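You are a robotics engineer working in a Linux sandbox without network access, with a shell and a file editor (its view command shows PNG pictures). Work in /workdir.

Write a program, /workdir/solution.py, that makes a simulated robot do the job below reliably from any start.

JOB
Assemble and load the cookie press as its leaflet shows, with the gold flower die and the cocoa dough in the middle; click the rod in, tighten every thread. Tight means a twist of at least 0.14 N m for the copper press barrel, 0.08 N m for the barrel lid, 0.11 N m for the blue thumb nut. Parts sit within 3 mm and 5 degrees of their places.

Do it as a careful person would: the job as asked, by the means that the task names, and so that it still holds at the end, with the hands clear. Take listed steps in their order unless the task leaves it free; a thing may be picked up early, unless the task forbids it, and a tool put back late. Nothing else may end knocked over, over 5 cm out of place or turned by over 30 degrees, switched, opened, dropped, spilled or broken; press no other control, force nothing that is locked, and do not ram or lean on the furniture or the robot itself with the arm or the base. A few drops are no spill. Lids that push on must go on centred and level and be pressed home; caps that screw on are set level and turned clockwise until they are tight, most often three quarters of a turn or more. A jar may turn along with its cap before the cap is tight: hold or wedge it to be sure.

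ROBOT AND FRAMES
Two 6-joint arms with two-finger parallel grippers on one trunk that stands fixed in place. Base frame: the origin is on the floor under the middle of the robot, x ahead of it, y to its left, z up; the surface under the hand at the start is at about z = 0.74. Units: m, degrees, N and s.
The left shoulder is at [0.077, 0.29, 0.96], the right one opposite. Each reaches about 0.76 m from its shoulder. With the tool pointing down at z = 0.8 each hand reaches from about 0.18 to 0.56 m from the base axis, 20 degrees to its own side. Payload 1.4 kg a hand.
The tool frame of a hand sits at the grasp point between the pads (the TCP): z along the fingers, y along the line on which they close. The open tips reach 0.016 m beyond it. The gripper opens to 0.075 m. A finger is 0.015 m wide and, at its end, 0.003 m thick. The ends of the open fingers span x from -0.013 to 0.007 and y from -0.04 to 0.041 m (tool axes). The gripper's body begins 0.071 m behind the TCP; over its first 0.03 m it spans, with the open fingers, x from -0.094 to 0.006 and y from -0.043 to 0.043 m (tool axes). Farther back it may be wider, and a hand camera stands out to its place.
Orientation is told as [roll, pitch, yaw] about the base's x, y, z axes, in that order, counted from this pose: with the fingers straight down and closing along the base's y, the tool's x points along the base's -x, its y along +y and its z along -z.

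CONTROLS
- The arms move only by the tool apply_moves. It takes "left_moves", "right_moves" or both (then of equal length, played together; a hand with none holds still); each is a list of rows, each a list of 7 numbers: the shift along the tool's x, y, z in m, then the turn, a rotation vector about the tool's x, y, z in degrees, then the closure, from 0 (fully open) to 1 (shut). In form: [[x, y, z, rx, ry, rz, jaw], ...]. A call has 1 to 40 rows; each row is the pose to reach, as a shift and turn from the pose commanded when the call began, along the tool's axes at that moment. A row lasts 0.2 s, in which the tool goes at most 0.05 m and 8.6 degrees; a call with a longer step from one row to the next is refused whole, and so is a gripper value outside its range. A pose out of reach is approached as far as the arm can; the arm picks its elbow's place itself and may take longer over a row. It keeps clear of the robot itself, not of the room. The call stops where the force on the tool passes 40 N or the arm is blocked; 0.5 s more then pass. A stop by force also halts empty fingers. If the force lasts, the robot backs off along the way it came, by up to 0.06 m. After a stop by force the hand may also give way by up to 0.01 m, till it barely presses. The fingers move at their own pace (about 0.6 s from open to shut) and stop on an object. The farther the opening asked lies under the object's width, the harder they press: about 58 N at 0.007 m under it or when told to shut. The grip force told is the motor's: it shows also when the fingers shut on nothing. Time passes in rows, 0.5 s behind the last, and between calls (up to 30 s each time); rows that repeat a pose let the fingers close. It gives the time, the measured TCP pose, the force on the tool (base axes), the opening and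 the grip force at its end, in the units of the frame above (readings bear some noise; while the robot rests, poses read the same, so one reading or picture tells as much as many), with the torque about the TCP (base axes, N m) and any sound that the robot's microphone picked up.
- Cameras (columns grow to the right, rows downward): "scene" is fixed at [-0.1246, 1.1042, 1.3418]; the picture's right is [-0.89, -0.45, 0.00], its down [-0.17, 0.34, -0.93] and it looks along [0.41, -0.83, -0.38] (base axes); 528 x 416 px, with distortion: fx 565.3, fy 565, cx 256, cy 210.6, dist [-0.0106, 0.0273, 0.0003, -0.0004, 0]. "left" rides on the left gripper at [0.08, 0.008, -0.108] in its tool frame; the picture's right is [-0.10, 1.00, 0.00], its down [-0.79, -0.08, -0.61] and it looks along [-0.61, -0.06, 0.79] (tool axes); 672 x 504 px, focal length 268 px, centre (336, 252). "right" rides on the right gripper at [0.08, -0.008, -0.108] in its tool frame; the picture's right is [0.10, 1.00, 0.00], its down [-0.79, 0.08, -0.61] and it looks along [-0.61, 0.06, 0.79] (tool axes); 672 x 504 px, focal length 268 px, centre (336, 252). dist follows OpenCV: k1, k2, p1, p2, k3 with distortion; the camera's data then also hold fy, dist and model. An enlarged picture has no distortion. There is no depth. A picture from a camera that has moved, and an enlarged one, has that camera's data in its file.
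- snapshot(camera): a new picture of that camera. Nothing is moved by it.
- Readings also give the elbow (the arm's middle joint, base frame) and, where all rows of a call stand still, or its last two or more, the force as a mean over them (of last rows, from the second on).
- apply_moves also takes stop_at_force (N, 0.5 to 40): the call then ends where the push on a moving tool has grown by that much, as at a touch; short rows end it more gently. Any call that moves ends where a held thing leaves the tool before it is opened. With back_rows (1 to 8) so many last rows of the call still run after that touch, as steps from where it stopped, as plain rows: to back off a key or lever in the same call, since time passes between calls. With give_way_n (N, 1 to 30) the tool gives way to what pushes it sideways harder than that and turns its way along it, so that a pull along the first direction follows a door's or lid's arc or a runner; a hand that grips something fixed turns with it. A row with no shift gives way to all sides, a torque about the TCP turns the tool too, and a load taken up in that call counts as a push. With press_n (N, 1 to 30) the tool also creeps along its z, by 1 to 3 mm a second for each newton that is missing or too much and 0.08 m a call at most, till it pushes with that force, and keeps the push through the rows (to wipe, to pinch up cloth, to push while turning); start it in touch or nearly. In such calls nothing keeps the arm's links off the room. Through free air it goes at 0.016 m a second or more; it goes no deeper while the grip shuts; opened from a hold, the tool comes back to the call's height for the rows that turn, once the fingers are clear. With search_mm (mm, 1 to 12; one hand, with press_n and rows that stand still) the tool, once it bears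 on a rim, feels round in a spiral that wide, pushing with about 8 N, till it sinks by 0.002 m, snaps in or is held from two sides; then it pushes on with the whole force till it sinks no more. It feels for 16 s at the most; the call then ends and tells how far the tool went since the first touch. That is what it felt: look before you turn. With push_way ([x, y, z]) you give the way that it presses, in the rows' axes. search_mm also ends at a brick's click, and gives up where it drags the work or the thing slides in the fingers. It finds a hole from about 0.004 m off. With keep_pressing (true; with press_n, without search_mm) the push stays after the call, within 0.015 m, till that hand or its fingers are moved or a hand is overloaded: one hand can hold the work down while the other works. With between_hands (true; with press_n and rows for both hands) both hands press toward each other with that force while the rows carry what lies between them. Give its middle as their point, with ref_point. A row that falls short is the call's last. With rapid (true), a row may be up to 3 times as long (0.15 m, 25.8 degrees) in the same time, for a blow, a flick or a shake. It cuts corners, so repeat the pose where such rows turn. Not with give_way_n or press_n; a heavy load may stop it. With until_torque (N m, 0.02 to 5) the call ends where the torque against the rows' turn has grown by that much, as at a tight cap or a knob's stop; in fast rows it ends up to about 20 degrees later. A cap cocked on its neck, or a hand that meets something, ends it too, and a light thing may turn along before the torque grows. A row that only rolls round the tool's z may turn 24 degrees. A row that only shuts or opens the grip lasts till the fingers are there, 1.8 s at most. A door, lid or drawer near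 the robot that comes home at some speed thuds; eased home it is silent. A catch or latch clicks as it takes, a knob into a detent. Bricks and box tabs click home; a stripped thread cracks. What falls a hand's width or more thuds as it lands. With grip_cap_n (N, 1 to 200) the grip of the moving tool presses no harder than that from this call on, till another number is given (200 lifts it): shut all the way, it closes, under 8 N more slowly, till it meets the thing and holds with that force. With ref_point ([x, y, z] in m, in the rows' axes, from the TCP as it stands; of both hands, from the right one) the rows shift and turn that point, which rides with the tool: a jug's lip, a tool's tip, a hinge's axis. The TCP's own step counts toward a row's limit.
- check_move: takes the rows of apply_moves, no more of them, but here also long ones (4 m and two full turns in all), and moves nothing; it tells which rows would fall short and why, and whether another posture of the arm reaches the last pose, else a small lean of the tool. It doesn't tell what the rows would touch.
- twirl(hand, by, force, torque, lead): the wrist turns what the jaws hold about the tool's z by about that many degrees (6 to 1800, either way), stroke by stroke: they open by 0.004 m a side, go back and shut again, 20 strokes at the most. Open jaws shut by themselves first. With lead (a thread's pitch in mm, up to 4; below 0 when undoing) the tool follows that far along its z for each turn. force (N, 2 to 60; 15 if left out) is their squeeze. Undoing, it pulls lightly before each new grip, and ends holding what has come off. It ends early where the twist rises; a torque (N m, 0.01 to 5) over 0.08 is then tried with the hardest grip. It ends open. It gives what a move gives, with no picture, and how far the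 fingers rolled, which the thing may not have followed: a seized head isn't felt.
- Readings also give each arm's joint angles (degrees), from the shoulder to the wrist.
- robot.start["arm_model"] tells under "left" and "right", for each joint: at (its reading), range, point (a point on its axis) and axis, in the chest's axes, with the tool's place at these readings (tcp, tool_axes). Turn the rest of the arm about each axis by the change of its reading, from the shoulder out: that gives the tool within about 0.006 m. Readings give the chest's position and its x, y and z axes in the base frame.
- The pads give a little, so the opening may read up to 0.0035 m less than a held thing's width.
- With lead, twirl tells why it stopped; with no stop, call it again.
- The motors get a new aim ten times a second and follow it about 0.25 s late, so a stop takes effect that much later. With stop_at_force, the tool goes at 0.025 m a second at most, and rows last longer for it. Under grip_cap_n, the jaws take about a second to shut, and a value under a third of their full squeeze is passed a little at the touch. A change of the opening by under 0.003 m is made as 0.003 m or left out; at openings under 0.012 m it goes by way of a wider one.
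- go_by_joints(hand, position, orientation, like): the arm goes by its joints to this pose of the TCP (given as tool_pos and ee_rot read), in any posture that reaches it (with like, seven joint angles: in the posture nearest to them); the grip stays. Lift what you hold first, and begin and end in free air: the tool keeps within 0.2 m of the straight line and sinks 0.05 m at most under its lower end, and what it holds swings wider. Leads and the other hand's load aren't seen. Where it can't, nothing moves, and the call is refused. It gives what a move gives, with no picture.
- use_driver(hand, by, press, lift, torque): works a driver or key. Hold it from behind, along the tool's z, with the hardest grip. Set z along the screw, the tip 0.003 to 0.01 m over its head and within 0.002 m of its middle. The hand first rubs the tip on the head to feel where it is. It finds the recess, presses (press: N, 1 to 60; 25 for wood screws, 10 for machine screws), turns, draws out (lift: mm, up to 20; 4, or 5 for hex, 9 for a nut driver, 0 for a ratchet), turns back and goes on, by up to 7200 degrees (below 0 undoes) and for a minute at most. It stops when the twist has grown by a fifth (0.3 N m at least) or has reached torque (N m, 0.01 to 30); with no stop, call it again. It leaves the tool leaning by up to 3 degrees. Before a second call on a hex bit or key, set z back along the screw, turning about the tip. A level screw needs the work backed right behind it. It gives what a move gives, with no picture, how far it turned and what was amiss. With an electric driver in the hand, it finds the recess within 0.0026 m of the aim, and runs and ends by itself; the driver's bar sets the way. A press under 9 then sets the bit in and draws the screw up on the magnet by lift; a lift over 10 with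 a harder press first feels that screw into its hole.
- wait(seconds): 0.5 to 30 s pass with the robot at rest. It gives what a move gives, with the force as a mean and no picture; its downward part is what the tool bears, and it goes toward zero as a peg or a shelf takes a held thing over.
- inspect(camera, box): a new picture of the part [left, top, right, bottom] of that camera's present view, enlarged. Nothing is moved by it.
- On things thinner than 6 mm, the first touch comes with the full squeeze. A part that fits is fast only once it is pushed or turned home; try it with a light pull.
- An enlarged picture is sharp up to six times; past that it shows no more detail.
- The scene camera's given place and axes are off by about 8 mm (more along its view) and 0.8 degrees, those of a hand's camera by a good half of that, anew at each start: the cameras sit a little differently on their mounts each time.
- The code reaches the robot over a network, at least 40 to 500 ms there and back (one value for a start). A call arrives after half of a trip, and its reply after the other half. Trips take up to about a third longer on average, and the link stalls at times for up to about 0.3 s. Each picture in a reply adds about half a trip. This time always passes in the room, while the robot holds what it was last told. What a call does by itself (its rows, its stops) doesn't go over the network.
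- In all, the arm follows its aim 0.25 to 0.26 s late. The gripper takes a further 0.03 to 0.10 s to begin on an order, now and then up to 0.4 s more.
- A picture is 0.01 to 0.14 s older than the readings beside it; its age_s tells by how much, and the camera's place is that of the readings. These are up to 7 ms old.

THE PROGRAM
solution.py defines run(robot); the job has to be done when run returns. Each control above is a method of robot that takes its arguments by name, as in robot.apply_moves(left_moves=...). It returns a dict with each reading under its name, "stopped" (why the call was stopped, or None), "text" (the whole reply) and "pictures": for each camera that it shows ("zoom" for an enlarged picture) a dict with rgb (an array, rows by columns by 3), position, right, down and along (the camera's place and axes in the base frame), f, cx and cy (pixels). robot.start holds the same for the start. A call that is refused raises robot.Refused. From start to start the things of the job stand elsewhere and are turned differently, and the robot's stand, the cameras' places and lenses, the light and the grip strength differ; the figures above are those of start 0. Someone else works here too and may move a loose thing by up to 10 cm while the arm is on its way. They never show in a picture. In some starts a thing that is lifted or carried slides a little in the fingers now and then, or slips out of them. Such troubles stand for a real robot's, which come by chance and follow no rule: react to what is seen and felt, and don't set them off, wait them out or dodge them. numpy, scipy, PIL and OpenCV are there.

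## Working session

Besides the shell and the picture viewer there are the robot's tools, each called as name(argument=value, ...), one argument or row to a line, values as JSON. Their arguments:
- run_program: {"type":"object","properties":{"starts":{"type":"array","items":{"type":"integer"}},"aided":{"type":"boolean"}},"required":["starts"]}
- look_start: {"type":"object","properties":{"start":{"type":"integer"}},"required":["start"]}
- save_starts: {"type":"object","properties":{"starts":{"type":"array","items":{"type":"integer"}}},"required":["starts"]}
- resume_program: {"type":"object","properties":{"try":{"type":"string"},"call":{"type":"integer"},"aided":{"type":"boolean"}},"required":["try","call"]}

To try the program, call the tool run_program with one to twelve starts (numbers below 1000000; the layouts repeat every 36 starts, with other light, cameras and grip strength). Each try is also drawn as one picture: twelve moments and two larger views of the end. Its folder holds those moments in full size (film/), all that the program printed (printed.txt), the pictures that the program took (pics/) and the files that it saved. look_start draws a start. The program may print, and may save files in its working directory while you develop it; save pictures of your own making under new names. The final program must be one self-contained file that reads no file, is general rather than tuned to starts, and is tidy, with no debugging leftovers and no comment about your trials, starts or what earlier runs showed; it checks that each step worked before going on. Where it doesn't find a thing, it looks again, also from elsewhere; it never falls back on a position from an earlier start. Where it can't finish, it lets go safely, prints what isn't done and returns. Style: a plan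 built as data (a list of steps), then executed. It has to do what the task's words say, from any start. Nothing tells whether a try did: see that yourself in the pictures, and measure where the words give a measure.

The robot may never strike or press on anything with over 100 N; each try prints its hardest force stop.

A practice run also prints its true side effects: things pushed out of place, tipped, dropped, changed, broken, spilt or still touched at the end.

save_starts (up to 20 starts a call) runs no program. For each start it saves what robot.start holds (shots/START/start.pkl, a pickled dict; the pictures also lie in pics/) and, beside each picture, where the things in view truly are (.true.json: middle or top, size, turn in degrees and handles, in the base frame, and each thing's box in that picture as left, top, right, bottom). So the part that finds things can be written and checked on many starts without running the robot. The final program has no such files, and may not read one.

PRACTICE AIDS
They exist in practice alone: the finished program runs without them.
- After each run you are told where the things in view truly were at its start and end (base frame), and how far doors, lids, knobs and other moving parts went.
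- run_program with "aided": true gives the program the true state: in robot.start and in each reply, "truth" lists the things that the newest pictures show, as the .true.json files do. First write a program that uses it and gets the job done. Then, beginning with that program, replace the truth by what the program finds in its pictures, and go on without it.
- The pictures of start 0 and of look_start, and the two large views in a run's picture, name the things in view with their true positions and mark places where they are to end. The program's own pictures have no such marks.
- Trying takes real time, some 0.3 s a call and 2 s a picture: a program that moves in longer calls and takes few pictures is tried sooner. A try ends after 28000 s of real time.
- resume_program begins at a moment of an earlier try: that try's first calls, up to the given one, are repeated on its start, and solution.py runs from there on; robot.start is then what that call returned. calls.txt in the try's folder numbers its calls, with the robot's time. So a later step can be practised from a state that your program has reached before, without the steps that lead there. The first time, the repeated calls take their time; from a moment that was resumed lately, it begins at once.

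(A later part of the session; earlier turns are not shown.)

run_program(
  starts=[0,2,4],
)

```text
start 0: the program ran to its end; ended at 1236 s after 848 calls; force stops 0; side effects: none; picture: runs/060_start0/film.png
truly, at the start (base frame, m): cookie press foot middle [0.433, 0.132, 0.756], turned 97.0 degrees; flower die middle [0.393, 0.33, 0.763], turned -88.0 degrees; honey dough round middle [0.402, -0.089, 0.759], turned -92.0 degrees; cocoa dough round middle [0.342, -0.051, 0.759], turned -92.0 degrees; honey dough round middle [0.34, -0.122, 0.759], turned -92.0 degrees; press piston middle [0.25, 0.153, 0.753], turned 9.0 degrees; press handle middle [0.322, 0.085, 0.746], turned 58.0 degrees; copper press barrel middle [0.524, 0.199, 0.765], turned -90.0 degrees; piston rod middle [0.506, -0.034, 0.795], turned -83.0 degrees; barrel lid middle [0.543, 0.08, 0.751], turned -148.0 degrees; blue thumb nut middle [0.255, 0.093, 0.748], turned -69.0 degrees; dough plate middle [0.362, -0.088, 0.746], turned -92.0 degrees; star die middle [0.313, 0.327, 0.763], turned -88.0 degrees; rod holder middle [0.506, -0.034, 0.756], turned -83.0 degrees; die holder middle [0.393, 0.33, 0.75], turned -88.0 degrees; ribbon die middle [0.473, 0.334, 0.763], turned -88.0 degrees
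truly, at the end (base frame, m): cookie press foot middle [0.362, 0.244, 0.756], turned 20.0 degrees; honey dough round middle [0.362, 0.246, 0.833], turned 155.0 degrees; cocoa dough round middle [0.361, 0.246, 0.804], turned -75.0 degrees; honey dough round middle [0.362, 0.244, 0.775], turned -93.0 degrees; press piston middle [0.362, 0.245, 0.861], turned -3.0 degrees; press handle middle [0.322, 0.085, 0.746], turned 58.0 degrees; copper press barrel middle [0.362, 0.244, 0.82], turned 34.0 degrees; piston rod middle [0.362, 0.245, 0.906], turned -124.0 degrees; barrel lid middle [0.362, 0.244, 0.876], turned 180.0 degrees; blue thumb nut middle [0.255, 0.093, 0.748], turned -69.0 degrees; star die middle [0.313, 0.327, 0.763], turned -88.0 degrees; die holder middle [0.393, 0.33, 0.75], turned -88.0 degrees; ribbon die middle [0.473, 0.334, 0.763], turned -88.0 degrees; sugar bee middle [0.495, 0.51, 0.764], turned 0.0 degrees; sugar flower middle [0.495, 0.555, 0.762], turned 0.0 degrees; sugar bee middle [0.495, 0.6, 0.764], turned 0.0 degrees
[65] stand foot: the left arm was stopped: stopped in row 1 (left hand): the held thing left the tool; the commanded pose is now the measured one
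[273] insert honey: the honey is not in the fingers
[695] screw lid: the lid is not screwed home
[719] screw lid: the lid is not screwed home
[742] screw lid: the lid is not screwed home
[789] screw lid: the lid is not screwed home
[812] screw lid: the lid is not screwed home
[847] screw lid: the lid is not screwed home
[848] Not done from screw lid

start 2: the program ran to its end; ended at 974 s after 794 calls; force stops 0; side effects: cp dough1 broken; picture: runs/060_start2/film.png
truly, at the start (base frame, m): cookie press foot middle [0.445, 0.074, 0.756], turned -89.0 degrees; flower die middle [0.484, 0.31, 0.763], turned -93.0 degrees; honey dough round middle [0.467, -0.103, 0.759], turned -87.0 degrees; cocoa dough round middle [0.403, -0.071, 0.759], turned -87.0 degrees; honey dough round middle [0.407, -0.142, 0.759], turned -87.0 degrees; press piston middle [0.693, 0.267, 0.753], turned 150.0 degrees; press handle middle [0.695, -0.088, 0.746], turned 159.0 degrees; copper press barrel middle [0.492, 0.422, 0.765], turned 141.0 degrees; piston rod middle [0.618, 0.035, 0.795], turned -93.0 degrees; barrel lid middle [0.579, 0.228, 0.751], turned -5.0 degrees; blue thumb nut middle [0.347, 0.026, 0.748], turned -75.0 degrees; dough plate middle [0.426, -0.106, 0.746], turned -87.0 degrees; star die middle [0.404, 0.314, 0.763], turned -93.0 degrees; die holder middle [0.484, 0.31, 0.75], turned -93.0 degrees; sugar bee middle [0.595, 0.51, 0.764], turned 0.0 degrees; ribbon die middle [0.564, 0.306, 0.763], turned -93.0 degrees
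truly, at the end (base frame, m): cookie press foot middle [0.365, 0.233, 0.756], turned -103.0 degrees; flower die middle [0.365, 0.234, 0.76], turned -95.0 degrees; honey dough round middle [-10.65, -0.3, -59.985], turned -57.0 degrees; press piston middle [0.366, 0.236, 0.839], turned 130.0 degrees; press handle middle [0.695, -0.088, 0.746], turned 159.0 degrees; copper press barrel middle [0.365, 0.233, 0.82], turned -103.0 degrees; piston rod middle [0.374, 0.25, 0.882], turned -111.0 degrees; barrel lid middle [0.579, 0.228, 0.751], turned -5.0 degrees; blue thumb nut middle [0.347, 0.026, 0.748], turned -75.0 degrees; star die middle [0.404, 0.314, 0.763], turned -93.0 degrees; die holder middle [0.484, 0.31, 0.75], turned -93.0 degrees; ribbon die middle [0.564, 0.306, 0.763], turned -93.0 degrees; dough plate middle [0.426, -0.106, 0.746], turned -87.0 degrees
[520] click rod: the rod did not click
[576] click rod: the rod did not click
[628] click rod: the rod did not click
[685] click rod: the rod did not click
[741] click rod: the rod did not click
[792] click rod: the rod did not click
[794] Not done from click rod

start 4: the program ran to its end; ended at 1069 s after 725 calls; force stops 0; side effects: none; picture: runs/060_start4/film.png
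truly, at the start (base frame, m): cookie press foot middle [0.404, 0.074, 0.756], turned -175.0 degrees; flower die middle [0.396, 0.369, 0.763], turned -91.0 degrees; honey dough round middle [0.366, -0.102, 0.759], turned -101.0 degrees; cocoa dough round middle [0.312, -0.056, 0.759], turned -101.0 degrees; honey dough round middle [0.299, -0.126, 0.759], turned -101.0 degrees; press piston middle [0.515, 0.087, 0.753], turned -83.0 degrees; press handle middle [0.604, -0.112, 0.746], turned -19.0 degrees; copper press barrel middle [0.53, 0.21, 0.765], turned 46.0 degrees; piston rod middle [0.561, -0.018, 0.795], turned -83.0 degrees; barrel lid middle [0.312, 0.196, 0.751], turned -14.0 degrees; blue thumb nut middle [0.42, 0.178, 0.748], turned 113.0 degrees; dough plate middle [0.326, -0.095, 0.746], turned -101.0 degrees; star die middle [0.316, 0.37, 0.763], turned -91.0 degrees; rod holder middle [0.561, -0.018, 0.756], turned -83.0 degrees; die holder middle [0.396, 0.369, 0.75], turned -91.0 degrees; ribbon die middle [0.476, 0.368, 0.763], turned -91.0 degrees
truly, at the end (base frame, m): cookie press foot middle [0.396, 0.294, 0.756], turned 112.0 degrees; press handle middle [0.604, -0.112, 0.746], turned -19.0 degrees; copper press barrel middle [0.396, 0.294, 0.82], turned 21.0 degrees; piston rod middle [0.396, 0.295, 0.906], turned -153.0 degrees; barrel lid middle [0.396, 0.294, 0.876], turned -54.0 degrees; blue thumb nut middle [0.42, 0.178, 0.748], turned 113.0 degrees; star die middle [0.316, 0.37, 0.763], turned -91.0 degrees; die holder middle [0.396, 0.369, 0.75], turned -91.0 degrees; ribbon die middle [0.476, 0.368, 0.763], turned -91.0 degrees; sugar bee middle [0.495, 0.51, 0.764], turned 0.0 degrees; sugar flower middle [0.495, 0.555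, 0.762], turned 0.0 degrees; sugar bee middle [0.495, 0.6, 0.764], turned 0.0 degrees; sugar flower middle [0.495, 0.645, 0.762], turned 0.0 degrees; pick holder middle [0.495, 0.645, 0.752], turned -90.0 degrees; dough plate middle [0.326, -0.095, 0.746], turned -101.0 degrees; honey-topped comb cake middle [0.58, 0.586, 0.756], turned -90.0 degrees
[588] screw lid: the lid is not where it was
[617] screw lid: the lid is not where it was
[643] screw lid: the lid is not where it was
[681] screw lid: the lid is not screwed home
[707] screw lid: the lid is not screwed home
[723] screw lid: the lid is not where it was
[725] Not done from screw lid
```

```bash
cd /workdir && cut -c1-190 runs/060_start0/trace.txt | head -230
```

```text
[0] == step 0 survey table
[50] == state 01 t 111 real 78 s
[50] == step 1 stand foot
[50]   choose_site left [0.35 0.23 0.74] []
[52]   find foot sup 0.86 seen 714 shift [ 0.82 -0.99  0.74] turn [-0.18 -0.12  0.  ]
[56]   find foot sup 0.89 seen 681 shift [ 0.57  0.16 -0.41] turn [-0.14  0.07  0.  ]
[64]   find foot sup 0.13 seen 641 shift [ 1.12 -0.13 -0.29] turn [ 0.08 -0.12  0.  ]
[64]   find foot sup 0.86 seen 708 shift [ -0.98   1.53 -24.57] turn [ 0.01 -0.23 -0.  ]
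[64]   take foot left cost 2.1 lean 0 w 51.4 f 0.1 grip err [ 3.96 -1.37 26.19] [-0.22 -0.08  0.02]
[65]   STOPPED stopped in row 1 (left hand): the held thing left the tool; the commanded pose is now the measured one
[65] !! stand foot: the left arm was stopped: stopped in row 1 (left hand): the held thing left the tool; the commanded pose is now the measured one
[78]   choose_site left [0.35 0.23 0.74] []
[81]   find foot sup 0.85 seen 711 shift [ 2.96 -1.5  -0.28] turn [-0.19  0.01  0.  ]
[84]   find foot sup 0.86 seen 674 shift [0.48 0.66 0.02] turn [-0.04  0.04  0.  ]
[89]   find foot sup 0.86 seen 660 shift [-0.46 -0.06 -0.15] turn [0.09 0.06 0.  ]
[89]   take foot left cost 2.1 lean 0 w 56.2 f 28.1 grip err [ 1.2   0.22 -0.33] [ 0.31 -0.62 -0.12]
[91]   find foot sup 0.86 seen 660 shift [ 0. -0. -0.] turn [-0.01 -0.01 -0.  ]
[97]   lower from 6.0 to -9.0 reached -0.3 off [-1.92  0.71] tilt 0.3 F [-0.7 -0.7 -2.3]
[100]   find foot sup 0.82 seen 715 shift [ 0.03 -1.08 -0.23] turn [-0.12 -0.01 -0.  ]
[100] == state 02 t 226 real 155 s
[100] == step 2 insert die
[102]   find die sup 0.83 seen 406 shift [1.87 1.61 1.19] turn [-0.   -0.07  0.  ]
[106]   find die sup 0.84 seen 404 shift [ 0.86 -0.78 -0.36] turn [-0.   -0.03  0.  ]
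[112]   find die sup 0.85 seen 396 shift [-0.41 -0.06 -0.02] turn [-0.13  0.02 -0.  ]
[112]   take die left cost 3.0 lean 0 w 46.6 f 16.4 grip err [ 0.33  0.03 -0.68] [-0.06 -0.48  0.11]
[114]   find die sup 0.81 seen 396 shift [ 0.02 -0.   -0.03] turn [ 0.01  0.02 -0.  ]
[115]   find foot sup 0.89 seen 643 shift [-0.29 -1.13 -0.58] turn [-0.09  0.08 -0.  ]
[118]   find die sup 0.84 seen 396 shift [-0.08  0.06  0.14] turn [ 0.06  0.12 -0.  ]
[127]   lower from 35.7 to 29.7 reached 31.6 off [-0.89  0.98] tilt 0.5 F [-1.  -0.2 -0.2]
[130]   find foot sup 0.83 seen 537 shift [0.53 1.56 0.33] turn [-0.01 -0.07  0.  ]
[131]   find die sup 0.80 seen 304 shift [-0.8  -0.01  1.53] turn [-0.22 -0.02 -0.  ]
[131]   in_place die True [-0.68 -0.43 18.52] tilt 0.1
[131] == state 03 t 259 real 180 s
[131] == step 3 insert barrel
[133]   find barrel sup 0.66 seen 403 shift [4.6  0.65 0.16] turn [-0.09  0.   -2.15]
[133]   find barrel sup 0.38 seen 660 shift [6.17 0.66 2.03] turn [-0.27 -0.01 -0.78]
[137]   find barrel sup 0.82 seen 319 shift [ 0.24 -1.04  0.32] turn [-0.05  0.   -0.56]
[137]   find barrel sup 0.49 seen 708 shift [-0.55 -1.03  1.94] turn [ 0.38 -0.   -0.29]
[145]   find barrel sup 0.89 seen 277 shift [0.02 1.23 0.36] turn [-0.71 -0.02  0.15]
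[145]   take barrel left cost 13.9 lean 38 w 47.4 f 58.0 grip err [ 1.34  0.32 -1.18] [ 0.22  0.76 -0.82]
[148]   find barrel sup 0.90 seen 277 shift [0.   0.01 0.02] turn [ 0.   -0.09  0.01]
[149]   find foot sup 0.89 seen 155 shift [ 0.22  2.06 -0.86] turn [ 0.02 -0.01  0.  ]
[151]   find barrel sup 0.89 seen 277 shift [-0.  0.  0.] turn [-0.03  0.05 -0.01]
[157]   lower from 35.2 to 23.7 reached 31.9 off [0.51 0.48] tilt 0.2 F [-0.7 -0.5 -2.3]
[160]   find foot sup 0.90 seen 184 shift [-0.96 -1.93  2.57] turn [0.02 0.39 0.01]
[161]   find barrel sup 0.85 seen 357 shift [0.26 0.33 0.3 ] turn [0.27 0.13 0.  ]
[161]   in_place barrel True [-0.37  0.7  30.3 ] tilt 0.5
[161] == state 04 t 305 real 217 s
[161] == step 4 screw barrel
[163]   find foot sup 0.83 seen 425 shift [ 0.12 -0.06 -1.28] turn [ 0.25 -0.12 -0.  ]
[165]   find barrel sup 0.94 seen 434 shift [ 0.28  0.84 -0.45] turn [-0.45 -0.15  0.01]
[174]   twist barrel asked 230 screwed 192 result 0.08 tq [-0.14 -0.24  0.  ] F [-2.3  1.1  4.7] w 47.0
[178]   find barrel sup 0.91 seen 436 shift [0.04 0.15 0.56] turn [-0.13  0.21 -0.  ]
[198]   twist barrel asked 70 screwed 261 result None tq [-0.02 -0.03  0.  ] F [-1.6 -0.2  6.9] w 47.0
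[202]   find barrel sup 0.96 seen 391 shift [ 0.78 -1.23 -0.17] turn [-0.17  0.17  0.  ]
[213]   twist barrel asked 230 screwed 491 result None tq [-0.04 -0.24 -0.03] F [-2.5  0.3  3.3] w 47.0
[217]   find barrel sup 0.93 seen 439 shift [ 0.68  1.68 -0.1 ] turn [-0.11  0.13 -0.  ]
[227]   twist barrel asked 189 screwed 680 result None tq [-0.12 -0.13  0.01] F [-2.9  1.7  2.7] w 47.0
[231]   find barrel sup 0.90 seen 435 shift [-0.37 -0.09  0.29] turn [-0.05  0.02  0.  ]
[245]   twist barrel asked 70 screwed 717 result 0.27 tq [-0.1  -0.03 -0.08] F [ 3.  -1.3  7.3] w 47.0
[249]   find foot sup 0.83 seen 419 shift [-0.18 -0.24  0.7 ] turn [-0.18 -0.34  0.  ]
[250]   find barrel sup 0.93 seen 405 shift [0.21 0.   0.52] turn [0.09 0.31 0.  ]
[250] == state 05 t 412 real 332 s
[250] == step 5 insert honey
[252]   find honey sup 0.77 seen 155 shift [-2.36 -0.51  2.42] turn [-0.09 -0.08 -0.01]
[262]   find honey sup 0.81 seen 153 shift [ 2.17 -0.32  0.79] turn [ 0.04  0.07 -0.01]
[271]   find honey sup 0.25 seen 148 shift [-0.37  0.1  -0.38] turn [ 0.16 -0.42  0.02]
[271]   find honey sup 0.85 seen 129 shift [ -0.38   0.16 -26.67] turn [-1.68 -0.31  0.04]
[271]   take honey left cost 4.2 lean 10 w 38.5 f 0.1 grip err [ 0.47  0.01 27.26] [ 0.32  1.42 -0.13]
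[273]   find honey sup 0.00 seen 154 shift [-0.  0. -0.] turn [0. 0. 0.]
[273]   find honey sup 0.15 seen 117 shift [-16.52   7.07  -2.97] turn [-0.69  0.28  0.03]
[273] !! insert honey: the honey is not in the fingers
[329]   find honey sup 0.78 seen 155 shift [-2.84 -0.32  2.82] turn [-0.15 -0.03 -0.  ]
[336]   find honey sup 0.81 seen 153 shift [ 0.82 -0.12 -0.27] turn [ 0.02 -0.02 -0.  ]
[343]   find honey sup 0.89 seen 134 shift [-0.08 -0.45  0.28] turn [ 0.55 -0.04 -0.06]
[343]   take honey left cost 4.3 lean 10 w 38.1 f 0.9 grip err [ 0.74  0.17 -0.01] [-0.46 -0.54  0.12]
[345]   find honey sup 0.89 seen 134 shift [-0.05  0.02  0.12] turn [-0.02 -0.03 -0.07]
[346]   find foot sup 0.88 seen 895 shift [ 0.5  -0.19 -0.01] turn [-0.11  0.17 -0.  ]
[349]   find honey sup 0.89 seen 134 shift [-0.16  0.08  0.2 ] turn [ 0.1   0.38 -0.05]
[358]   lower from 141.7 to 124.7 reached 123.9 off [-0.33  0.03] tilt 0.1 F [-1.6 -0.5 -0.4]
[359]   HEARD heard: thud
[362]   find foot sup 0.88 seen 188 shift [-1.38 -0.69  0.23] turn [ 0.05 -0.2   0.  ]
[363]   find honey sup 0.99 seen 111 shift [ 0.95 -1.    0.57] turn [0.14 0.34 0.  ]
[363]   in_place honey True [ 1.24 -0.4  20.57] tilt 0.4
[363] == state 06 t 624 real 462 s
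[363] == step 6 insert cocoa
[365]   find cocoa sup 0.77 seen 153 shift [-1.96 -0.11  2.2 ] turn [-0.22  0.12  0.  ]
[370]   find cocoa sup 0.71 seen 151 shift [ 0.57 -0.82 -0.5 ] turn [-0.17  0.1  -0.  ]
[381]   find cocoa sup 0.83 seen 143 shift [-0.3   0.6   0.57] turn [-1.14 -0.11 -0.01]
[381]   take cocoa left cost 3.4 lean 0 w 38.5 f 2.8 grip err [2.05 0.24 0.75] [ 0.35  1.19 -0.01]
[383]   find cocoa sup 0.82 seen 143 shift [ 0.01 -0.    0.01] turn [-0.   -0.06  0.  ]
[384]   find foot sup 0.88 seen 861 shift [-0.51  1.46  0.04] turn [-0.01  0.3  -0.  ]
[387]   find cocoa sup 0.81 seen 143 shift [-0.04  0.02  0.  ] turn [0.12 0.45 0.  ]
[400]   lower from 142.0 to 125.0 reached 126.1 off [0.66 0.03] tilt 0.1 F [ 1.8 -0.1 -0.5]
[404]   find foot sup 0.87 seen 198 shift [ 0.59 -0.37  0.22] turn [-0.06 -0.19  0.  ]
[405]   find cocoa sup 0.98 seen 109 shift [-1.37  1.22  0.58] turn [ 0.08  0.24 -0.  ]
[405]   in_place cocoa True [-1.85  0.36 49.98] tilt 0.2
[405] == state 07 t 672 real 500 s
[405] == step 7 insert honey
[407]   find honey sup 0.81 seen 154 shift [-1.51  0.19  2.68] turn [-0.06 -0.04  0.  ]
[417]   find honey sup 0.73 seen 151 shift [1.85 0.37 0.32] turn [-0.17 -0.05 -0.  ]
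[426]   find honey sup 0.85 seen 138 shift [0.25 0.1  0.04] turn [ 1.15 -0.82 -0.02]
[426]   take honey left cost 4.7 lean 0 w 38.1 f 4.5 grip err [ 1.18  0.32 -4.  ] [0.49 1.24 0.13]
[428]   find honey sup 0.85 seen 138 shift [-0.01 -0.   -0.01] turn [-0.06 -0.09 -0.  ]
[429]   find foot sup 0.87 seen 846 shift [ 0.06 -0.19 -0.17] turn [-0.02  0.19 -0.  ]
[432]   find honey sup 0.84 seen 139 shift [-0.04  0.03  0.01] turn [ 0.18  0.36 -0.01]
[446]   lower from 142.0 to 125.0 reached 126.3 off [-0.56  0.23] tilt 0.0 F [-0.2 -0.5  0. ]
[450]   find foot sup 0.88 seen 209 shift [ 0.42 -0.36 -0.12] turn [-0.23 -0.32  0.  ]
[451]   find honey sup 0.99 seen 107 shift [-0.94  0.55  1.08] turn [ 0.16  0.35 -0.  ]
[451]   in_place honey True [-1.17 -0.01 79.87] tilt 0.4
[451] == state 08 t 728 real 552 s
[451] == step 8 insert piston
[453]   find piston sup 0.87 seen 447 shift [ 1.52 -2.75 -1.91] turn [-0.19  0.19  0.  ]
[457]   find piston sup 0.89 seen 376 shift [ 0.98 -0.01  0.28] turn [-0.05 -0.03  0.  ]
[461]   find piston sup 0.85 seen 331 shift [-0.23  0.1   0.07] turn [-0.15 -0.   -0.  ]
[461]   take piston left cost 1.7 lean 0 w 17.0 f 22.6 grip err [-0.13  0.31 -0.64] [0.56 0.21 0.34]
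[463]   find piston sup 0.81 seen 331 shift [-0.01  0.01  0.03] turn [ 0.01 -0.03 -0.  ]
[464]   find foot sup 0.88 seen 857 shift [-0.02  0.4   0.03] turn [ 0.26  0.27 -0.  ]
[466]   find piston sup 0.85 seen 330 shift [-0.02  0.01 -0.02] turn [0.04 0.11 0.  ]
[476]   lower from 141.9 to 120.9 reached 120.5 off [-0.53 -0.31] tilt 0.2 F [-0.9  0.3 -1.2]
[479]   find foot sup 0.89 seen 801 shift [ 0.06 -0.15  0.1 ] turn [ 0.06  0.   -0.  ]
[480]   find piston sup 0.93 seen 288 shift [-0.33  0.72 -0.53] turn [-0.16  0.26 -0.  ]
[480]   in_place piston True [ -0.66   0.43 107.69] tilt 0.1
[480] == state 09 t 764 real 590 s
[480] == step 9 insert rod
[482]   find rod sup 0.94 seen 167 shift [-0.81 -1.84  2.01] turn [-0.32  0.15 -0.05]
[489]   find rod sup 0.87 seen 161 shift [ 1.67  0.48 -0.56] turn [-0.08  0.02 -0.05]
[497]   find rod sup 0.72 seen 169 shift [ 0.25 -0.31  0.8 ] turn [-0.48 -0.45  0.02]
[497]   take rod left cost 5.5 lean 27 w 8.9 f 57.6 grip err [-0.97  0.22  0.39] [0.04 0.37 0.01]
[499]   find rod sup 0.71 seen 169 shift [-0.12  0.04  0.03] turn [0.03 0.04 0.03]
[500]   find foot sup 0.92 seen 704 shift [1.41 0.21 0.21] turn [-0.01 -0.1   0.  ]
[501]   find piston sup 0.82 seen 234 shift [-0.64  0.1   0.77] turn [0.   0.13 4.61]
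[504]   find rod sup 0.68 seen 169 shift [-0.02  0.02  0.02] turn [ 0.01 -0.03  0.03]
[519]   lower from 139.2 to 124.2 reached 126.3 off [ 1.37 -1.42] tilt 0.3 F [ 0.2  0.1 -0.4]
[522]   find foot sup 0.96 seen 540 shift [-0.65 -0.64  0.3 ] turn [-0.03 -0.02  0.  ]
[523]   find rod sup 0.74 seen 197 shift [-0.55  0.78 -0.88] turn [-0.31 -0.36  0.01]
[523]   in_place rod True [ -0.58   0.35 120.14] tilt 0.4
[523] == state 10 t 814 real 651 s
[523] == step 10 click rod
[525]   find foot sup 0.91 seen 921 shift [-2.94  0.33 -0.51] turn [ 0.19  0.27 -0.  ]
[545]   HEARD heard: snap
[546] == state 11 t 843 real 674 s
[546] == step 11 insert lid
[548]   find lid sup 0.87 seen 436 shift [-0.69 -1.09  2.11] turn [-0.37 -0.18 -0.  ]
[554]   find lid sup 0.81 seen 415 shift [ 1.12  1.35 -0.15] turn [-0.07 -0.03 -0.  ]
[565]   find lid sup 0.82 seen 405 shift [-0.45  0.23 -0.12] turn [ 0.05  0.25 -0.01]
[565]   take lid left cost 4.3 lean 20 w 55.9 f 27.5 grip err [-0.7   0.07 -1.08] [ 0.21 -0.36  0.09]
[567]   find lid sup 0.89 seen 405 shift [ 0.06 -0.01 -0.02] turn [-0.   -0.14  0.  ]
[568]   find foot sup 0.94 seen 287 shift [2.73 0.64 0.06] turn [-0.09 -0.23  0.  ]
[569]   find rod sup 0.74 seen 186 shift [-0.14 -0.3   0.83] turn [0.1  0.2  0.68]
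[572]   find lid sup 0.88 seen 406 shift [-0.06  0.    0.04] turn [-0.02  0.03 -0.  ]
[603]   lower from 205.1 to 127.1 reached 132.3 off [-0.95  1.36] tilt 0.3 F [-1.7 -0.6 -1. ]
[606]   find foot sup 0.83 seen 501 shift [-1.41  0.74  0.31] turn [0.05 0.28 0.  ]
[607]   find lid sup 0.84 seen 419 shift [-1.74  0.66  1.48] turn [-0.22 -0.56  0.  ]
[607]   in_place lid True [ -1.77  -0.29 132.47] tilt 0.6
[607] == state 12 t 918 real 788 s
[607] == step 12 screw lid
[609]   find foot sup 0.83 seen 539 shift [-0.62  0.34 -0.94] turn [ 0.21 -0.11 -0.  ]
[611]   find lid sup 0.78 seen 387 shift [ 3.32 -2.08 -0.61] turn [-0.06  0.4   0.  ]
[623]   twist lid asked 230 screwed 230 result None tq [ 0.13  0.09 -0.05] F [0.8 1.3 2.3] w 55.9
[627]   find lid sup 0.76 seen 391 shift [-0.1  -0.54  0.17] turn [-0.09  0.09 -0.  ]
[639]   twist lid asked 230 screwed 459 result None tq [-0.02 -0.09 -0.02] F [-1.5  1.   4.3] w 55.9
[643]   find lid sup 0.78 seen 385 shift [0.22 0.67 0.15] turn [-0.05  0.07 -0.  ]
[652]   twist lid asked 221 screwed 680 result None tq [-0.05 -0.03 -0.02] F [-1.5  0.   6.2] w 55.9
[656]   find lid sup 0.81 seen 384 shift [-1.5   1.26  0.23] turn [ 0.05 -0.04 -0.  ]
[668]   twist lid asked 70 screwed 714 result 0.11 tq [-0.32  0.06 -0.02] F [2.1 0.5 8. ] w 56.2
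[672]   find lid sup 0.31 seen 351 shift [2.4  1.36 3.86] turn [ 0.   -0.04  0.  ]
[684]   twist lid asked 70 screwed 732 result 0.21500000000000002 tq [ 0.01 -0.04  0.  ] F [-1.9 -0.2  4.7] w 55.9
[688]   find foot sup 0.87 seen 447 shift [5.63 2.   0.26] turn [-0.26 -0.26  0.  ]
[689]   find lid sup 0.87 seen 456 shift [-0.57  0.03  2.99] turn [ 0.01 -0.19 -0.  ]
[691]   find foot sup 0.90 seen 421 shift [ 1.51 -1.52  0.08] turn [-0.05 -0.16  0.  ]
[692]   find lid sup 0.86 seen 452 shift [-0.85  0.21  2.86] turn [-0.25 -0.36  0.  ]
[694]   find foot sup 0.89 seen 430 shift [ 0.23  2.34 -0.3 ] turn [ 0.19  0.03 -0.  ]
[695]   find lid sup 0.86 seen 451 shift [-0.64 -0.28  2.81] turn [ 0.15 -0.46 -0.  ]
[695] !! screw lid: the lid is not screwed home
[697]   find foot sup 0.83 seen 515 shift [-1.22 -0.96  0.15] turn [ 0.08  0.36 -0.  ]
[700]   find lid sup 0.82 seen 384 shift [ 0.52 -0.67 -1.18] turn [-0.22  0.27  0.  ]
[708]   twist lid asked 70 screwed 740 result 0.275 tq [ 0.   -0.01  0.05] F [2.  0.  6.3] w 55.9
[712]   find foot sup 0.82 seen 504 shift [-0.56 -0.18  0.07] turn [-0.16 -0.32  0.  ]
[713]   find lid sup 0.87 seen 455 shift [-0.24 -0.08  2.79] turn [-0.14 -0.06  0.  ]
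[715]   find foot sup 0.89 seen 441 shift [ 1.37 -0.96  0.14] turn [-0.12 -0.08  0.  ]
[716]   find lid sup 0.86 seen 448 shift [-0.74  0.31  2.79] turn [-0.06 -0.45  0.  ]
[718]   find foot sup 0.89 seen 442 shift [ 0.24  2.36 -0.12] turn [ 0.23  0.04 -0.  ]
[719]   find lid sup 0.85 seen 450 shift [-0.69 -0.35  2.85] turn [ 0.19 -0.37 -0.  ]
[719] !! screw lid: the lid is not screwed home
[721]   find foot sup 0.82 seen 535 shift [-1.12 -1.14 -0.2 ] turn [ 0.09  0.37 -0.  ]
[724]   find lid sup 0.82 seen 383 shift [ 0.65 -0.63 -1.23] turn [-0.15  0.13  0.  ]
[731]   twist lid asked 70 screwed 743 result 0.27 tq [-0.06  0.09  0.11] F [ 3.1 -0.6  7.9] w 55.5
[735]   find foot sup 0.84 seen 508 shift [-0.35 -0.29  0.34] turn [-0.16 -0.31  0.  ]
[736]   find lid sup 0.89 seen 452 shift [-0.42 -0.05  2.88] turn [ 0.16 -0.23 -0.  ]
[738]   find foot sup 0.90 seen 423 shift [ 1.4  -1.47 -0.02] turn [-0.16 -0.12  0.  ]
[739]   find lid sup 0.86 seen 453 shift [-0.78  0.3   2.73] turn [-0.11 -0.46  0.  ]
[741]   find foot sup 0.90 seen 437 shift [ 0.06  2.76 -0.13] turn [ 0.24  0.08 -0.  ]
[742]   find lid sup 0.85 seen 448 shift [-0.75 -0.32  2.81] turn [ 0.3  -0.38  0.  ]
[742] !! screw lid: the lid is not screwed home
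[744]   find foot sup 0.83 seen 525 shift [-0.95 -1.12  0.01] turn [ 0.06  0.36 -0.  ]
[747]   find lid sup 0.80 seen 385 shift [ 0.31 -0.99 -1.47] turn [-0.24  0.15  0.  ]
[755]   twist lid asked 70 screwed 752 result 0.08 tq [-0.32 -0.1  -0.01] F [3.  1.2 6. ] w 55.9
[759]   find lid sup 0.81 seen 358 shift [3.12 4.14 0.42] turn [ 0.03  0.08 -0.  ]
[767]   twist lid asked 70 screwed 761 result 0.1 tq [-0.37 -0.07 -0.03] F [2.6 1.5 6.3] w 56.2
[771]   find lid sup 0.36 seen 304 shift [2.76 0.04 3.67] turn [ 0.07 -0.03  0.  ]
[778]   twist lid asked 70 screwed 763 result 0.49 tq [0.   0.04 0.01] F [0.9 1.4 8.1] w 54.8
[782]   find foot sup 0.87 seen 366 shift [8.77 4.87 0.01] turn [-0.27 -0.25  0.  ]
[783]   find lid sup 0.87 seen 451 shift [-0.57 -0.15  3.03] turn [ 0.33 -0.27 -0.  ]
[785]   find foot sup 0.90 seen 421 shift [ 1.41 -1.25 -0.08] turn [-0.03 -0.17  0.  ]
[786]   find lid sup 0.86 seen 452 shift [-0.72  0.22  2.74] turn [-0.24 -0.37  0.  ]
[788]   find foot sup 0.87 seen 442 shift [-0.1   2.67 -0.05] turn [ 0.24  0.07 -0.  ]
[789]   find lid sup 0.87 seen 448 shift [-0.68 -0.35  2.74] turn [ 0.3  -0.35 -0.  ]
[789] !! screw lid: the lid is not screwed home
[791]   find foot sup 0.84 seen 498 shift [-1.   -1.16 -0.09] turn [-0.01  0.31 -0.  ]
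[794]   find lid sup 0.82 seen 383 shift [ 0.61 -0.98 -1.09] turn [-0.25  0.19  0.  ]
[801]   twist lid asked 70 screwed 765 result 0.45999999999999996 tq [ 0.04  0.15 -0.1 ] F [ 3.6 -0.5  6.7] w 55.5
[805]   find foot sup 0.82 seen 540 shift [-1.27 -0.96  0.34] turn [-0.13 -0.27  0.  ]
[806]   find lid sup 0.85 seen 451 shift [-0.23 -0.06  2.99] turn [ 0.24 -0.1  -0.  ]
[808]   find foot sup 0.91 seen 423 shift [ 2.01 -0.25 -0.26] turn [-0.07 -0.12  0.  ]
[809]   find lid sup 0.86 seen 451 shift [-0.77  0.2   2.78] turn [-0.21 -0.38  0.  ]
[811]   find foot sup 0.88 seen 439 shift [ 0.1   2.21 -0.06] turn [ 0.19  0.07 -0.  ]
[812]   find lid sup 0.84 seen 450 shift [-0.74 -0.35  2.77] turn [ 0.31 -0.37 -0.  ]
[812] !! screw lid: the lid is not screwed home
[814]   find foot sup 0.84 seen 509 shift [-0.97 -0.97 -0.04] turn [ 0.05  0.35 -0.  ]
[817]   find lid sup 0.81 seen 384 shift [ 0.34 -1.03 -1.38] turn [-0.24  0.17  0.  ]
[823]   twist lid asked 70 screwed 775 result 0.11 tq [-0.31 -0.02 -0.01] F [2.8 1.  7.3] w 55.9
[827]   find lid sup 0.82 seen 322 shift [5.54 1.97 0.35] turn [ 0.02 -0.09 -0.  ]
[836]   twist lid asked 70 screwed 777 result 0.405 tq [-0.01  0.15  0.02] F [ 3.3 -0.1  8.4] w 55.9
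[840]   find foot sup 0.84 seen 475 shift [5.11 1.53 0.32] turn [-0.11 -0.31  0.  ]
[841]   find lid sup 0.87 seen 451 shift [-0.36 -0.08  2.9 ] turn [ 0.25 -0.08  0.  ]
[843]   find foot sup 0.89 seen 430 shift [ 2.08 -0.84  0.11] turn [-0.19 -0.12  0.  ]
[844]   find lid sup 0.86 seen 447 shift [-0.77  0.27  2.65] turn [-0.14 -0.44  0.  ]
[846]   find foot sup 0.88 seen 433 shift [-0.02  3.11 -0.35] turn [ 0.26  0.05 -0.  ]
[847]   find lid sup 0.85 seen 447 shift [-0.59 -0.3   2.75] turn [ 0.36 -0.33 -0.  ]
```

View /workdir/runs/060_start0/film.png

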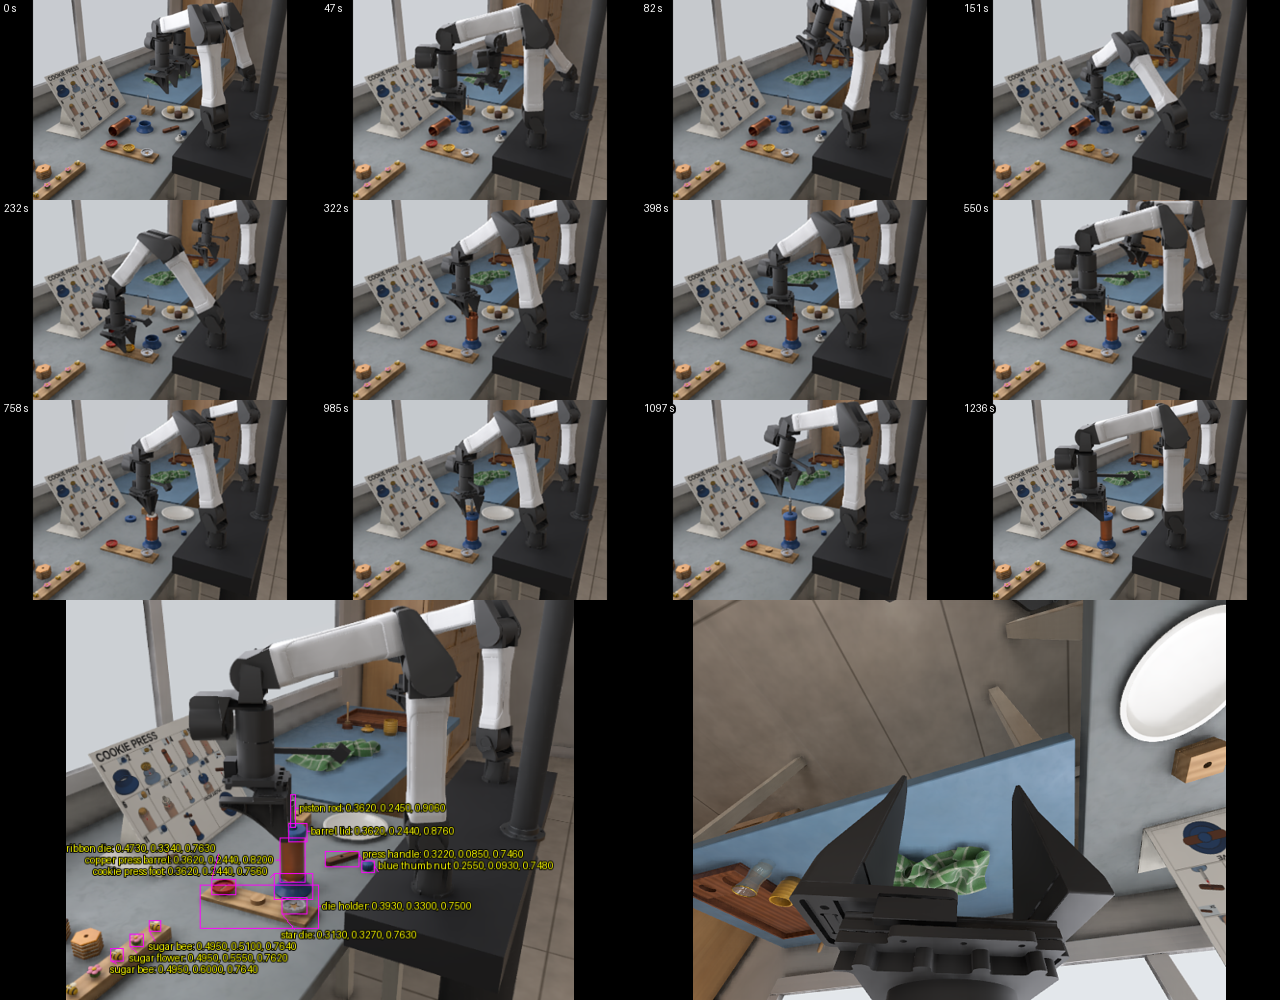

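```bash
cd /workdir && cat > tr.sh <<'E'
#!/bin/bash
# tr.sh run [from] [to] [f]
awk -v a=${2:-0} -v b=${3:-99999} -v f=${4:-0} '{n=substr($1,2,length($1)-2)+0} n>=a && n<=b && (f || $2!="find") && $3!="state"' runs/$1/trace.txt | sed 's/  */ /g; s/\[ /[/g; s/ \]/]/g' | cut -c1-170
E
chmod +x tr.sh; ./tr.sh 060_start2 0 525; echo; ./tr.sh 060_start4 0 590
cat > fm.py <<'E'
import sys,glob
from PIL import Image
run=sys.argv[1]; ims=[]
for a in sys.argv[2:]:
    f=glob.glob(f'runs/{run}/fit_{int(a):03d}.jpg')+glob.glob(f'runs/{run}/pics/{int(a):03d}_*.png') if not a.startswith('p') else glob.glob(f'runs/{run}/pics/{int(a[1:]):03d}_*.png')
    ims.append(Image.open(f[0]).convert('RGB').resize((672,504)))
c=2 if len(ims)<=4 else 3; r=(len(ims)+c-1)//c; c=min(c,len(ims))
M=Image.new('RGB',(672*c,504*r))
for k,i in enumerate(ims): M.paste(i,(k%c*672,k//c*504))
if c==3: M=M.resize((1500,int(M.height*1500/M.width)))
M.save('v/a.png')
E
ls runs/060_start0/pics | sed -n '30,36p'; python3 fm.py 060_start0 688 689 694 695
```

```text
[0] == step 0 survey table
[50] == step 1 stand foot
[50] choose_site left [0.37 0.23 0.74] []
[63] take foot left cost 2.4 lean 0 w 56.0 f 28.0 grip err [-0.32 0.44 -0.27] [0.76 0.18 0.06]
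[70] lower from 6.0 to -9.0 reached 0.8 off [0.53 0.52] tilt 0.1 F [-0.2 -0.1 -1.1]
[73] == step 2 insert die
[84] take die left cost 3.2 lean 0 w 46.5 f 16.5 grip err [-0.61 0.07 -0.94] [0.22 -0.15 -0.12]
[94] lower from 36.8 to 30.8 reached 33.7 off [-0.11 0.39] tilt 0.2 F [-1.1 0.4 0.4]
[98] in_place die True [-0.35 -0.83 18.37] tilt 0.2
[98] == step 3 insert barrel
[113] take barrel left cost 18.8 lean 9 w 47.0 f 58.0 grip err [1.07 0.33 1.82] [0.08 -0.56 0.01]
[121] lower from 29.7 to 14.7 reached 22.8 off [1.08 0.01] tilt 88.8 F [0. 0.1 -1.9]
[140] take barrel left cost 13.4 lean 48 w 47.5 f 58.0 grip err [0.14 -0.12 -0.29] [-0.34 -0.37 0.48]
[157] lower from 38.1 to 26.6 reached 33.5 off [0.31 0.89] tilt 0.2 F [-0.6 -0.5 -1.4]
[161] in_place barrel True [0.5 0.63 30.71] tilt 0.5
[161] == step 4 screw barrel
[177] twist barrel asked 230 screwed 230 result None tq [-0.06 0.03 0.01] F [-0.3 0.5 2.8] w 47.0
[191] twist barrel asked 230 screwed 460 result None tq [-0.01 -0.03 0.01] F [0.3 -0.5 3.5] w 47.0
[205] twist barrel asked 220 screwed 680 result None tq [-0.06 -0.16 0.02] F [0.3 -0.5 1.4] w 47.3
[222] twist barrel asked 70 screwed 718 result 0.27 tq [-0.08 -0.1 0.02] F [-1.1 0.6 7.9] w 47.3
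[227] == step 5 insert honey
[247] take honey left cost 6.7 lean 27 w 38.5 f 1.8 grip err [0.54 0.25 -0.46] [0.09 1.5 0.09]
[264] lower from 142.6 to 125.6 reached 126.1 off [1.63 0.21] tilt 0.3 F [-1.1 -0.5 -1.2]
[265] HEARD heard: thud
[269] in_place honey True [-1.25 -0.12 20.51] tilt 0.4
[269] == step 6 insert cocoa
[284] take cocoa left cost 4.1 lean 10 w 38.7 f 1.8 grip err [-1.12 0.19 -2.39] [0.02 -1.51 -0.09]
[298] lower from 142.7 to 125.7 reached 126.3 off [-0.08 0.56] tilt 0.1 F [-0.9 0.9 1.6]
[303] in_place cocoa True [-0.26 -0.85 50.] tilt 0.4
[303] == step 7 insert honey
[320] take honey left cost 6.9 lean 27 w 38.5 f 3.8 grip err [1.24 0.23 -0.09] [0.12 1.25 0.18]
[336] lower from 143.0 to 126.0 reached 128.0 off [0.49 -0.24] tilt 0.3 F [-0.3 0.7 -1.1]
[340] in_place honey True [-1.43 -0.3 79.42] tilt 0.3
[340] == step 8 insert piston
[355] take piston left cost 8.6 lean 40 w 17.0 f 21.4 grip err [1.24 0.25 1.72] [0.19 0.39 0.12]
[363] lower from 6.0 to -9.0 reached -0.6 off [5.64 -4.93] tilt 1.8 F [-1.2 0.6 0.3]
[377] take piston left cost 1.8 lean 0 w 17.0 f 20.9 grip err [-1.16 0.21 0.09] [0.11 0.57 -0.15]
[393] lower from 142.6 to 121.6 reached 119.9 off [-0.28 0.31] tilt 0.1 F [0.3 0.1 0.5]
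[397] in_place piston True [-1.13 -0.67 108.17] tilt 0.3
[397] == step 9 insert rod
[418] take rod left cost 10.0 lean 40 w 9.0 f 58.4 grip err [-0.96 0.35 -1.66] [0.17 0.98 0.18]
[436] lower from 140.7 to 125.7 reached 135.1 off [3.07 -0.06] tilt 0.6 F [-0.1 0.1 -0.6]
[460] lower from 141.0 to 126.0 reached 127.3 off [1.5 1.1] tilt 0.2 F [0.6 -0.7 -1.2]
[464] in_place rod True [0.19 0.3 120.44] tilt 0.9
[464] == step 10 click rod
[475] HEARD heard: crash
[520] !! click rod: the rod did not click
 File "solution.py", line 2148, in dev_run
 job.do(action, name)
 ~~~~~~^^^^^^^^^^^^^^
 File "solution.py", line 1702, in do
 raise trouble
 File "solution.py", line 1698, in do
 return getattr(self, action)(name)
 ~~~~~~~~~~~~~~~~~~~~~^^^^^^
 File "solution.py", line 1896, in click
 raise Trouble("the rod did not click")
<run_path>.Trouble: the rod did not click


[0] == step 0 survey table
[50] == step 1 stand foot
[50] choose_site left [0.37 0.29 0.74] []
[61] take foot left cost 2.2 lean 0 w 56.4 f 26.8 grip err [1.45 0.17 -0.71] [0.35 0.11 0.05]
[69] lower from 6.0 to -9.0 reached -0.2 off [-0.1 -1.22] tilt 0.2 F [0.8 0.4 -0.8]
[72] == step 2 insert die
[83] take die left cost 3.1 lean 0 w 46.2 f 16.9 grip err [-0.24 -0.01 0.74] [0.1 -0.2 -0.15]
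[96] lower from 35.9 to 29.9 reached 31.9 off [-0.03 0.15] tilt 0.3 F [1.2 -0.2 -0.4]
[100] in_place die True [-0.44 -0.28 18.6] tilt 0.2
[100] == step 3 insert barrel
[113] take barrel left cost 13.4 lean 48 w 47.5 f 49.8 grip err [1.32 0.69 0.03] [0.6 -1.15 0.74]
[124] lower from 37.2 to 25.7 reached 32.1 off [-1.18 -1.4] tilt 0.9 F [0.1 0. -1.3]
[128] in_place barrel True [-0.03 1.96 31.94] tilt 0.6
[128] == step 4 screw barrel
[144] twist barrel asked 230 screwed 230 result None tq [0.02 0.11 0.] F [-2.5 0.4 3.1] w 47.2
[160] twist barrel asked 230 screwed 459 result None tq [-0.08 -0.21 0.04] F [-1.3 2.3 5.3] w 46.9
[175] twist barrel asked 221 screwed 680 result None tq [0.1 0.15 0.03] F [-0.4 0.1 5.7] w 46.9
[195] twist barrel asked 70 screwed 717 result 0.29 tq [0.13 -0.09 -0.06] F [-1.4 -1.1 5.] w 46.9
[200] == step 5 insert honey
[220] take honey left cost 3.8 lean 10 w 38.0 f 2.8 grip err [6.1 0.25 5.91] [0.85 -1.02 -0.11]
[236] lower from 141.6 to 124.6 reached 123.5 off [-0.25 0.6] tilt 0.5 F [0.8 0. -0.4]
[237] HEARD heard: thud
[240] in_place honey True [0.71 -0.54 20.24] tilt 0.5
[240] == step 6 insert cocoa
[256] take cocoa left cost 3.3 lean 0 w 38.6 f 2.3 grip err [0.75 0.23 0.53] [0.43 1.64 -0.06]
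[274] lower from 142.3 to 125.3 reached 124.1 off [-0.04 -0.39] tilt 0.2 F [2.9 0. -0.4]
[279] in_place cocoa True [-1.07 -0.18 49.68] tilt 0.8
[279] == step 7 insert honey
[293] take honey left cost 3.6 lean 10 w 38.3 f 3.4 grip err [1.87 0.2 0.91] [-0.34 -1.49 -0.17]
[305] lower from 141.5 to 124.5 reached 140.9 off [1.75 -0.18] tilt 0.3 F [-0.8 0.1 -0.6]
[325] lower from 142.1 to 125.1 reached 124.9 off [-1.37 -1.81] tilt 0.3 F [-0.4 0.7 -0.6]
[330] in_place honey True [1.58 0.55 79.55] tilt 0.3
[330] == step 8 insert piston
[342] take piston left cost 2.4 lean 10 w 16.8 f 24.0 grip err [0.49 0.15 -1.58] [0.26 -0.16 0.23]
[357] lower from 141.4 to 120.4 reached 120.8 off [1.05 -1.42] tilt 0.3 F [-2.1 -0.7 -1.]
[361] in_place piston True [-0.07 -0.02 108.14] tilt 0.3
[361] == step 9 insert rod
[383] take rod left cost 7.6 lean 34 w 8.6 f 50.3 grip err [-1.38 0.17 -5.92] [-0.01 0.09 0.01]
[404] lower from 139.3 to 124.3 reached 125.6 off [1. 0.17] tilt 0.4 F [2.2 -2.3 0.9]
[408] in_place rod True [1.07 0.86 120.3] tilt 1.2
[408] == step 10 click rod
[428] HEARD heard: snap
[429] == step 11 insert lid
[440] take lid left cost 2.9 lean 10 w 56.1 f 29.2 grip err [1.06 -0.12 1.03] [-0.16 -0.6 -0.17]
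[461] lower from 204.5 to 126.5 reached 176.6 off [0.32 -1.26] tilt 0.3 F [-1.7 0.4 1.2]
[482] lower from 204.8 to 126.8 reached 176.8 off [0.07 -0.76] tilt 0.3 F [2. 0.5 2.6]
[521] lower from 204.7 to 126.7 reached 132.6 off [1.82 -0.9] tilt 0.7 F [-1.1 0.9 0.1]
[525] in_place lid True [-1.1 -0.97 133.3] tilt 0.6
[525] == step 12 screw lid
[540] twist lid asked 230 screwed 230 result None tq [-0.07 -0.23 -0.05] F [-3.8 0.2 4.] w 55.8
[555] twist lid asked 230 screwed 460 result None tq [-0.12 -0.2 -0.03] F [-2.7 2.2 5.1] w 55.8
[569] twist lid asked 220 screwed 680 result None tq [0.15 0.06 0.01] F [-2.4 -1. 4.6] w 55.8
[584] twist lid asked 70 screwed 704 result 0.13 tq [-0.26 0. 0.] F [-0.9 0.6 3.8] w 56.1
[588] !! screw lid: the lid is not where it was
 File "solution.py", line 2148, in dev_run
 job.do(action, name)
 ~~~~~~^^^^^^^^^^^^^^
 File "solution.py", line 1702, in do
 raise trouble
 File "solution.py", line 1698, in do
 return getattr(self, action)(name)
 ~~~~~~~~~~~~~~~~~~~~~^^^^^^
 File "solution.py", line 1945, in screw
 grip = hands.turn_to(arm, thing, yaws[0] - (sweep - stroke) / 2)
 File "solution.py", line 1623, in turn_to
 self.spot(arm, thing, NEARBY, 0.3)
 ~~~~~~~~~^^^^^^^^^^^^^^^^^^^^^^^^^
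 File "solution.py", line 1516, in spot
 raise Lost(thing, "where it was")
<run_path>.Lost: the lid is not where it was

031_right.png
036_left.json
036_left.png
038_left.json
038_left.png
041_left.json
041_left.png
```

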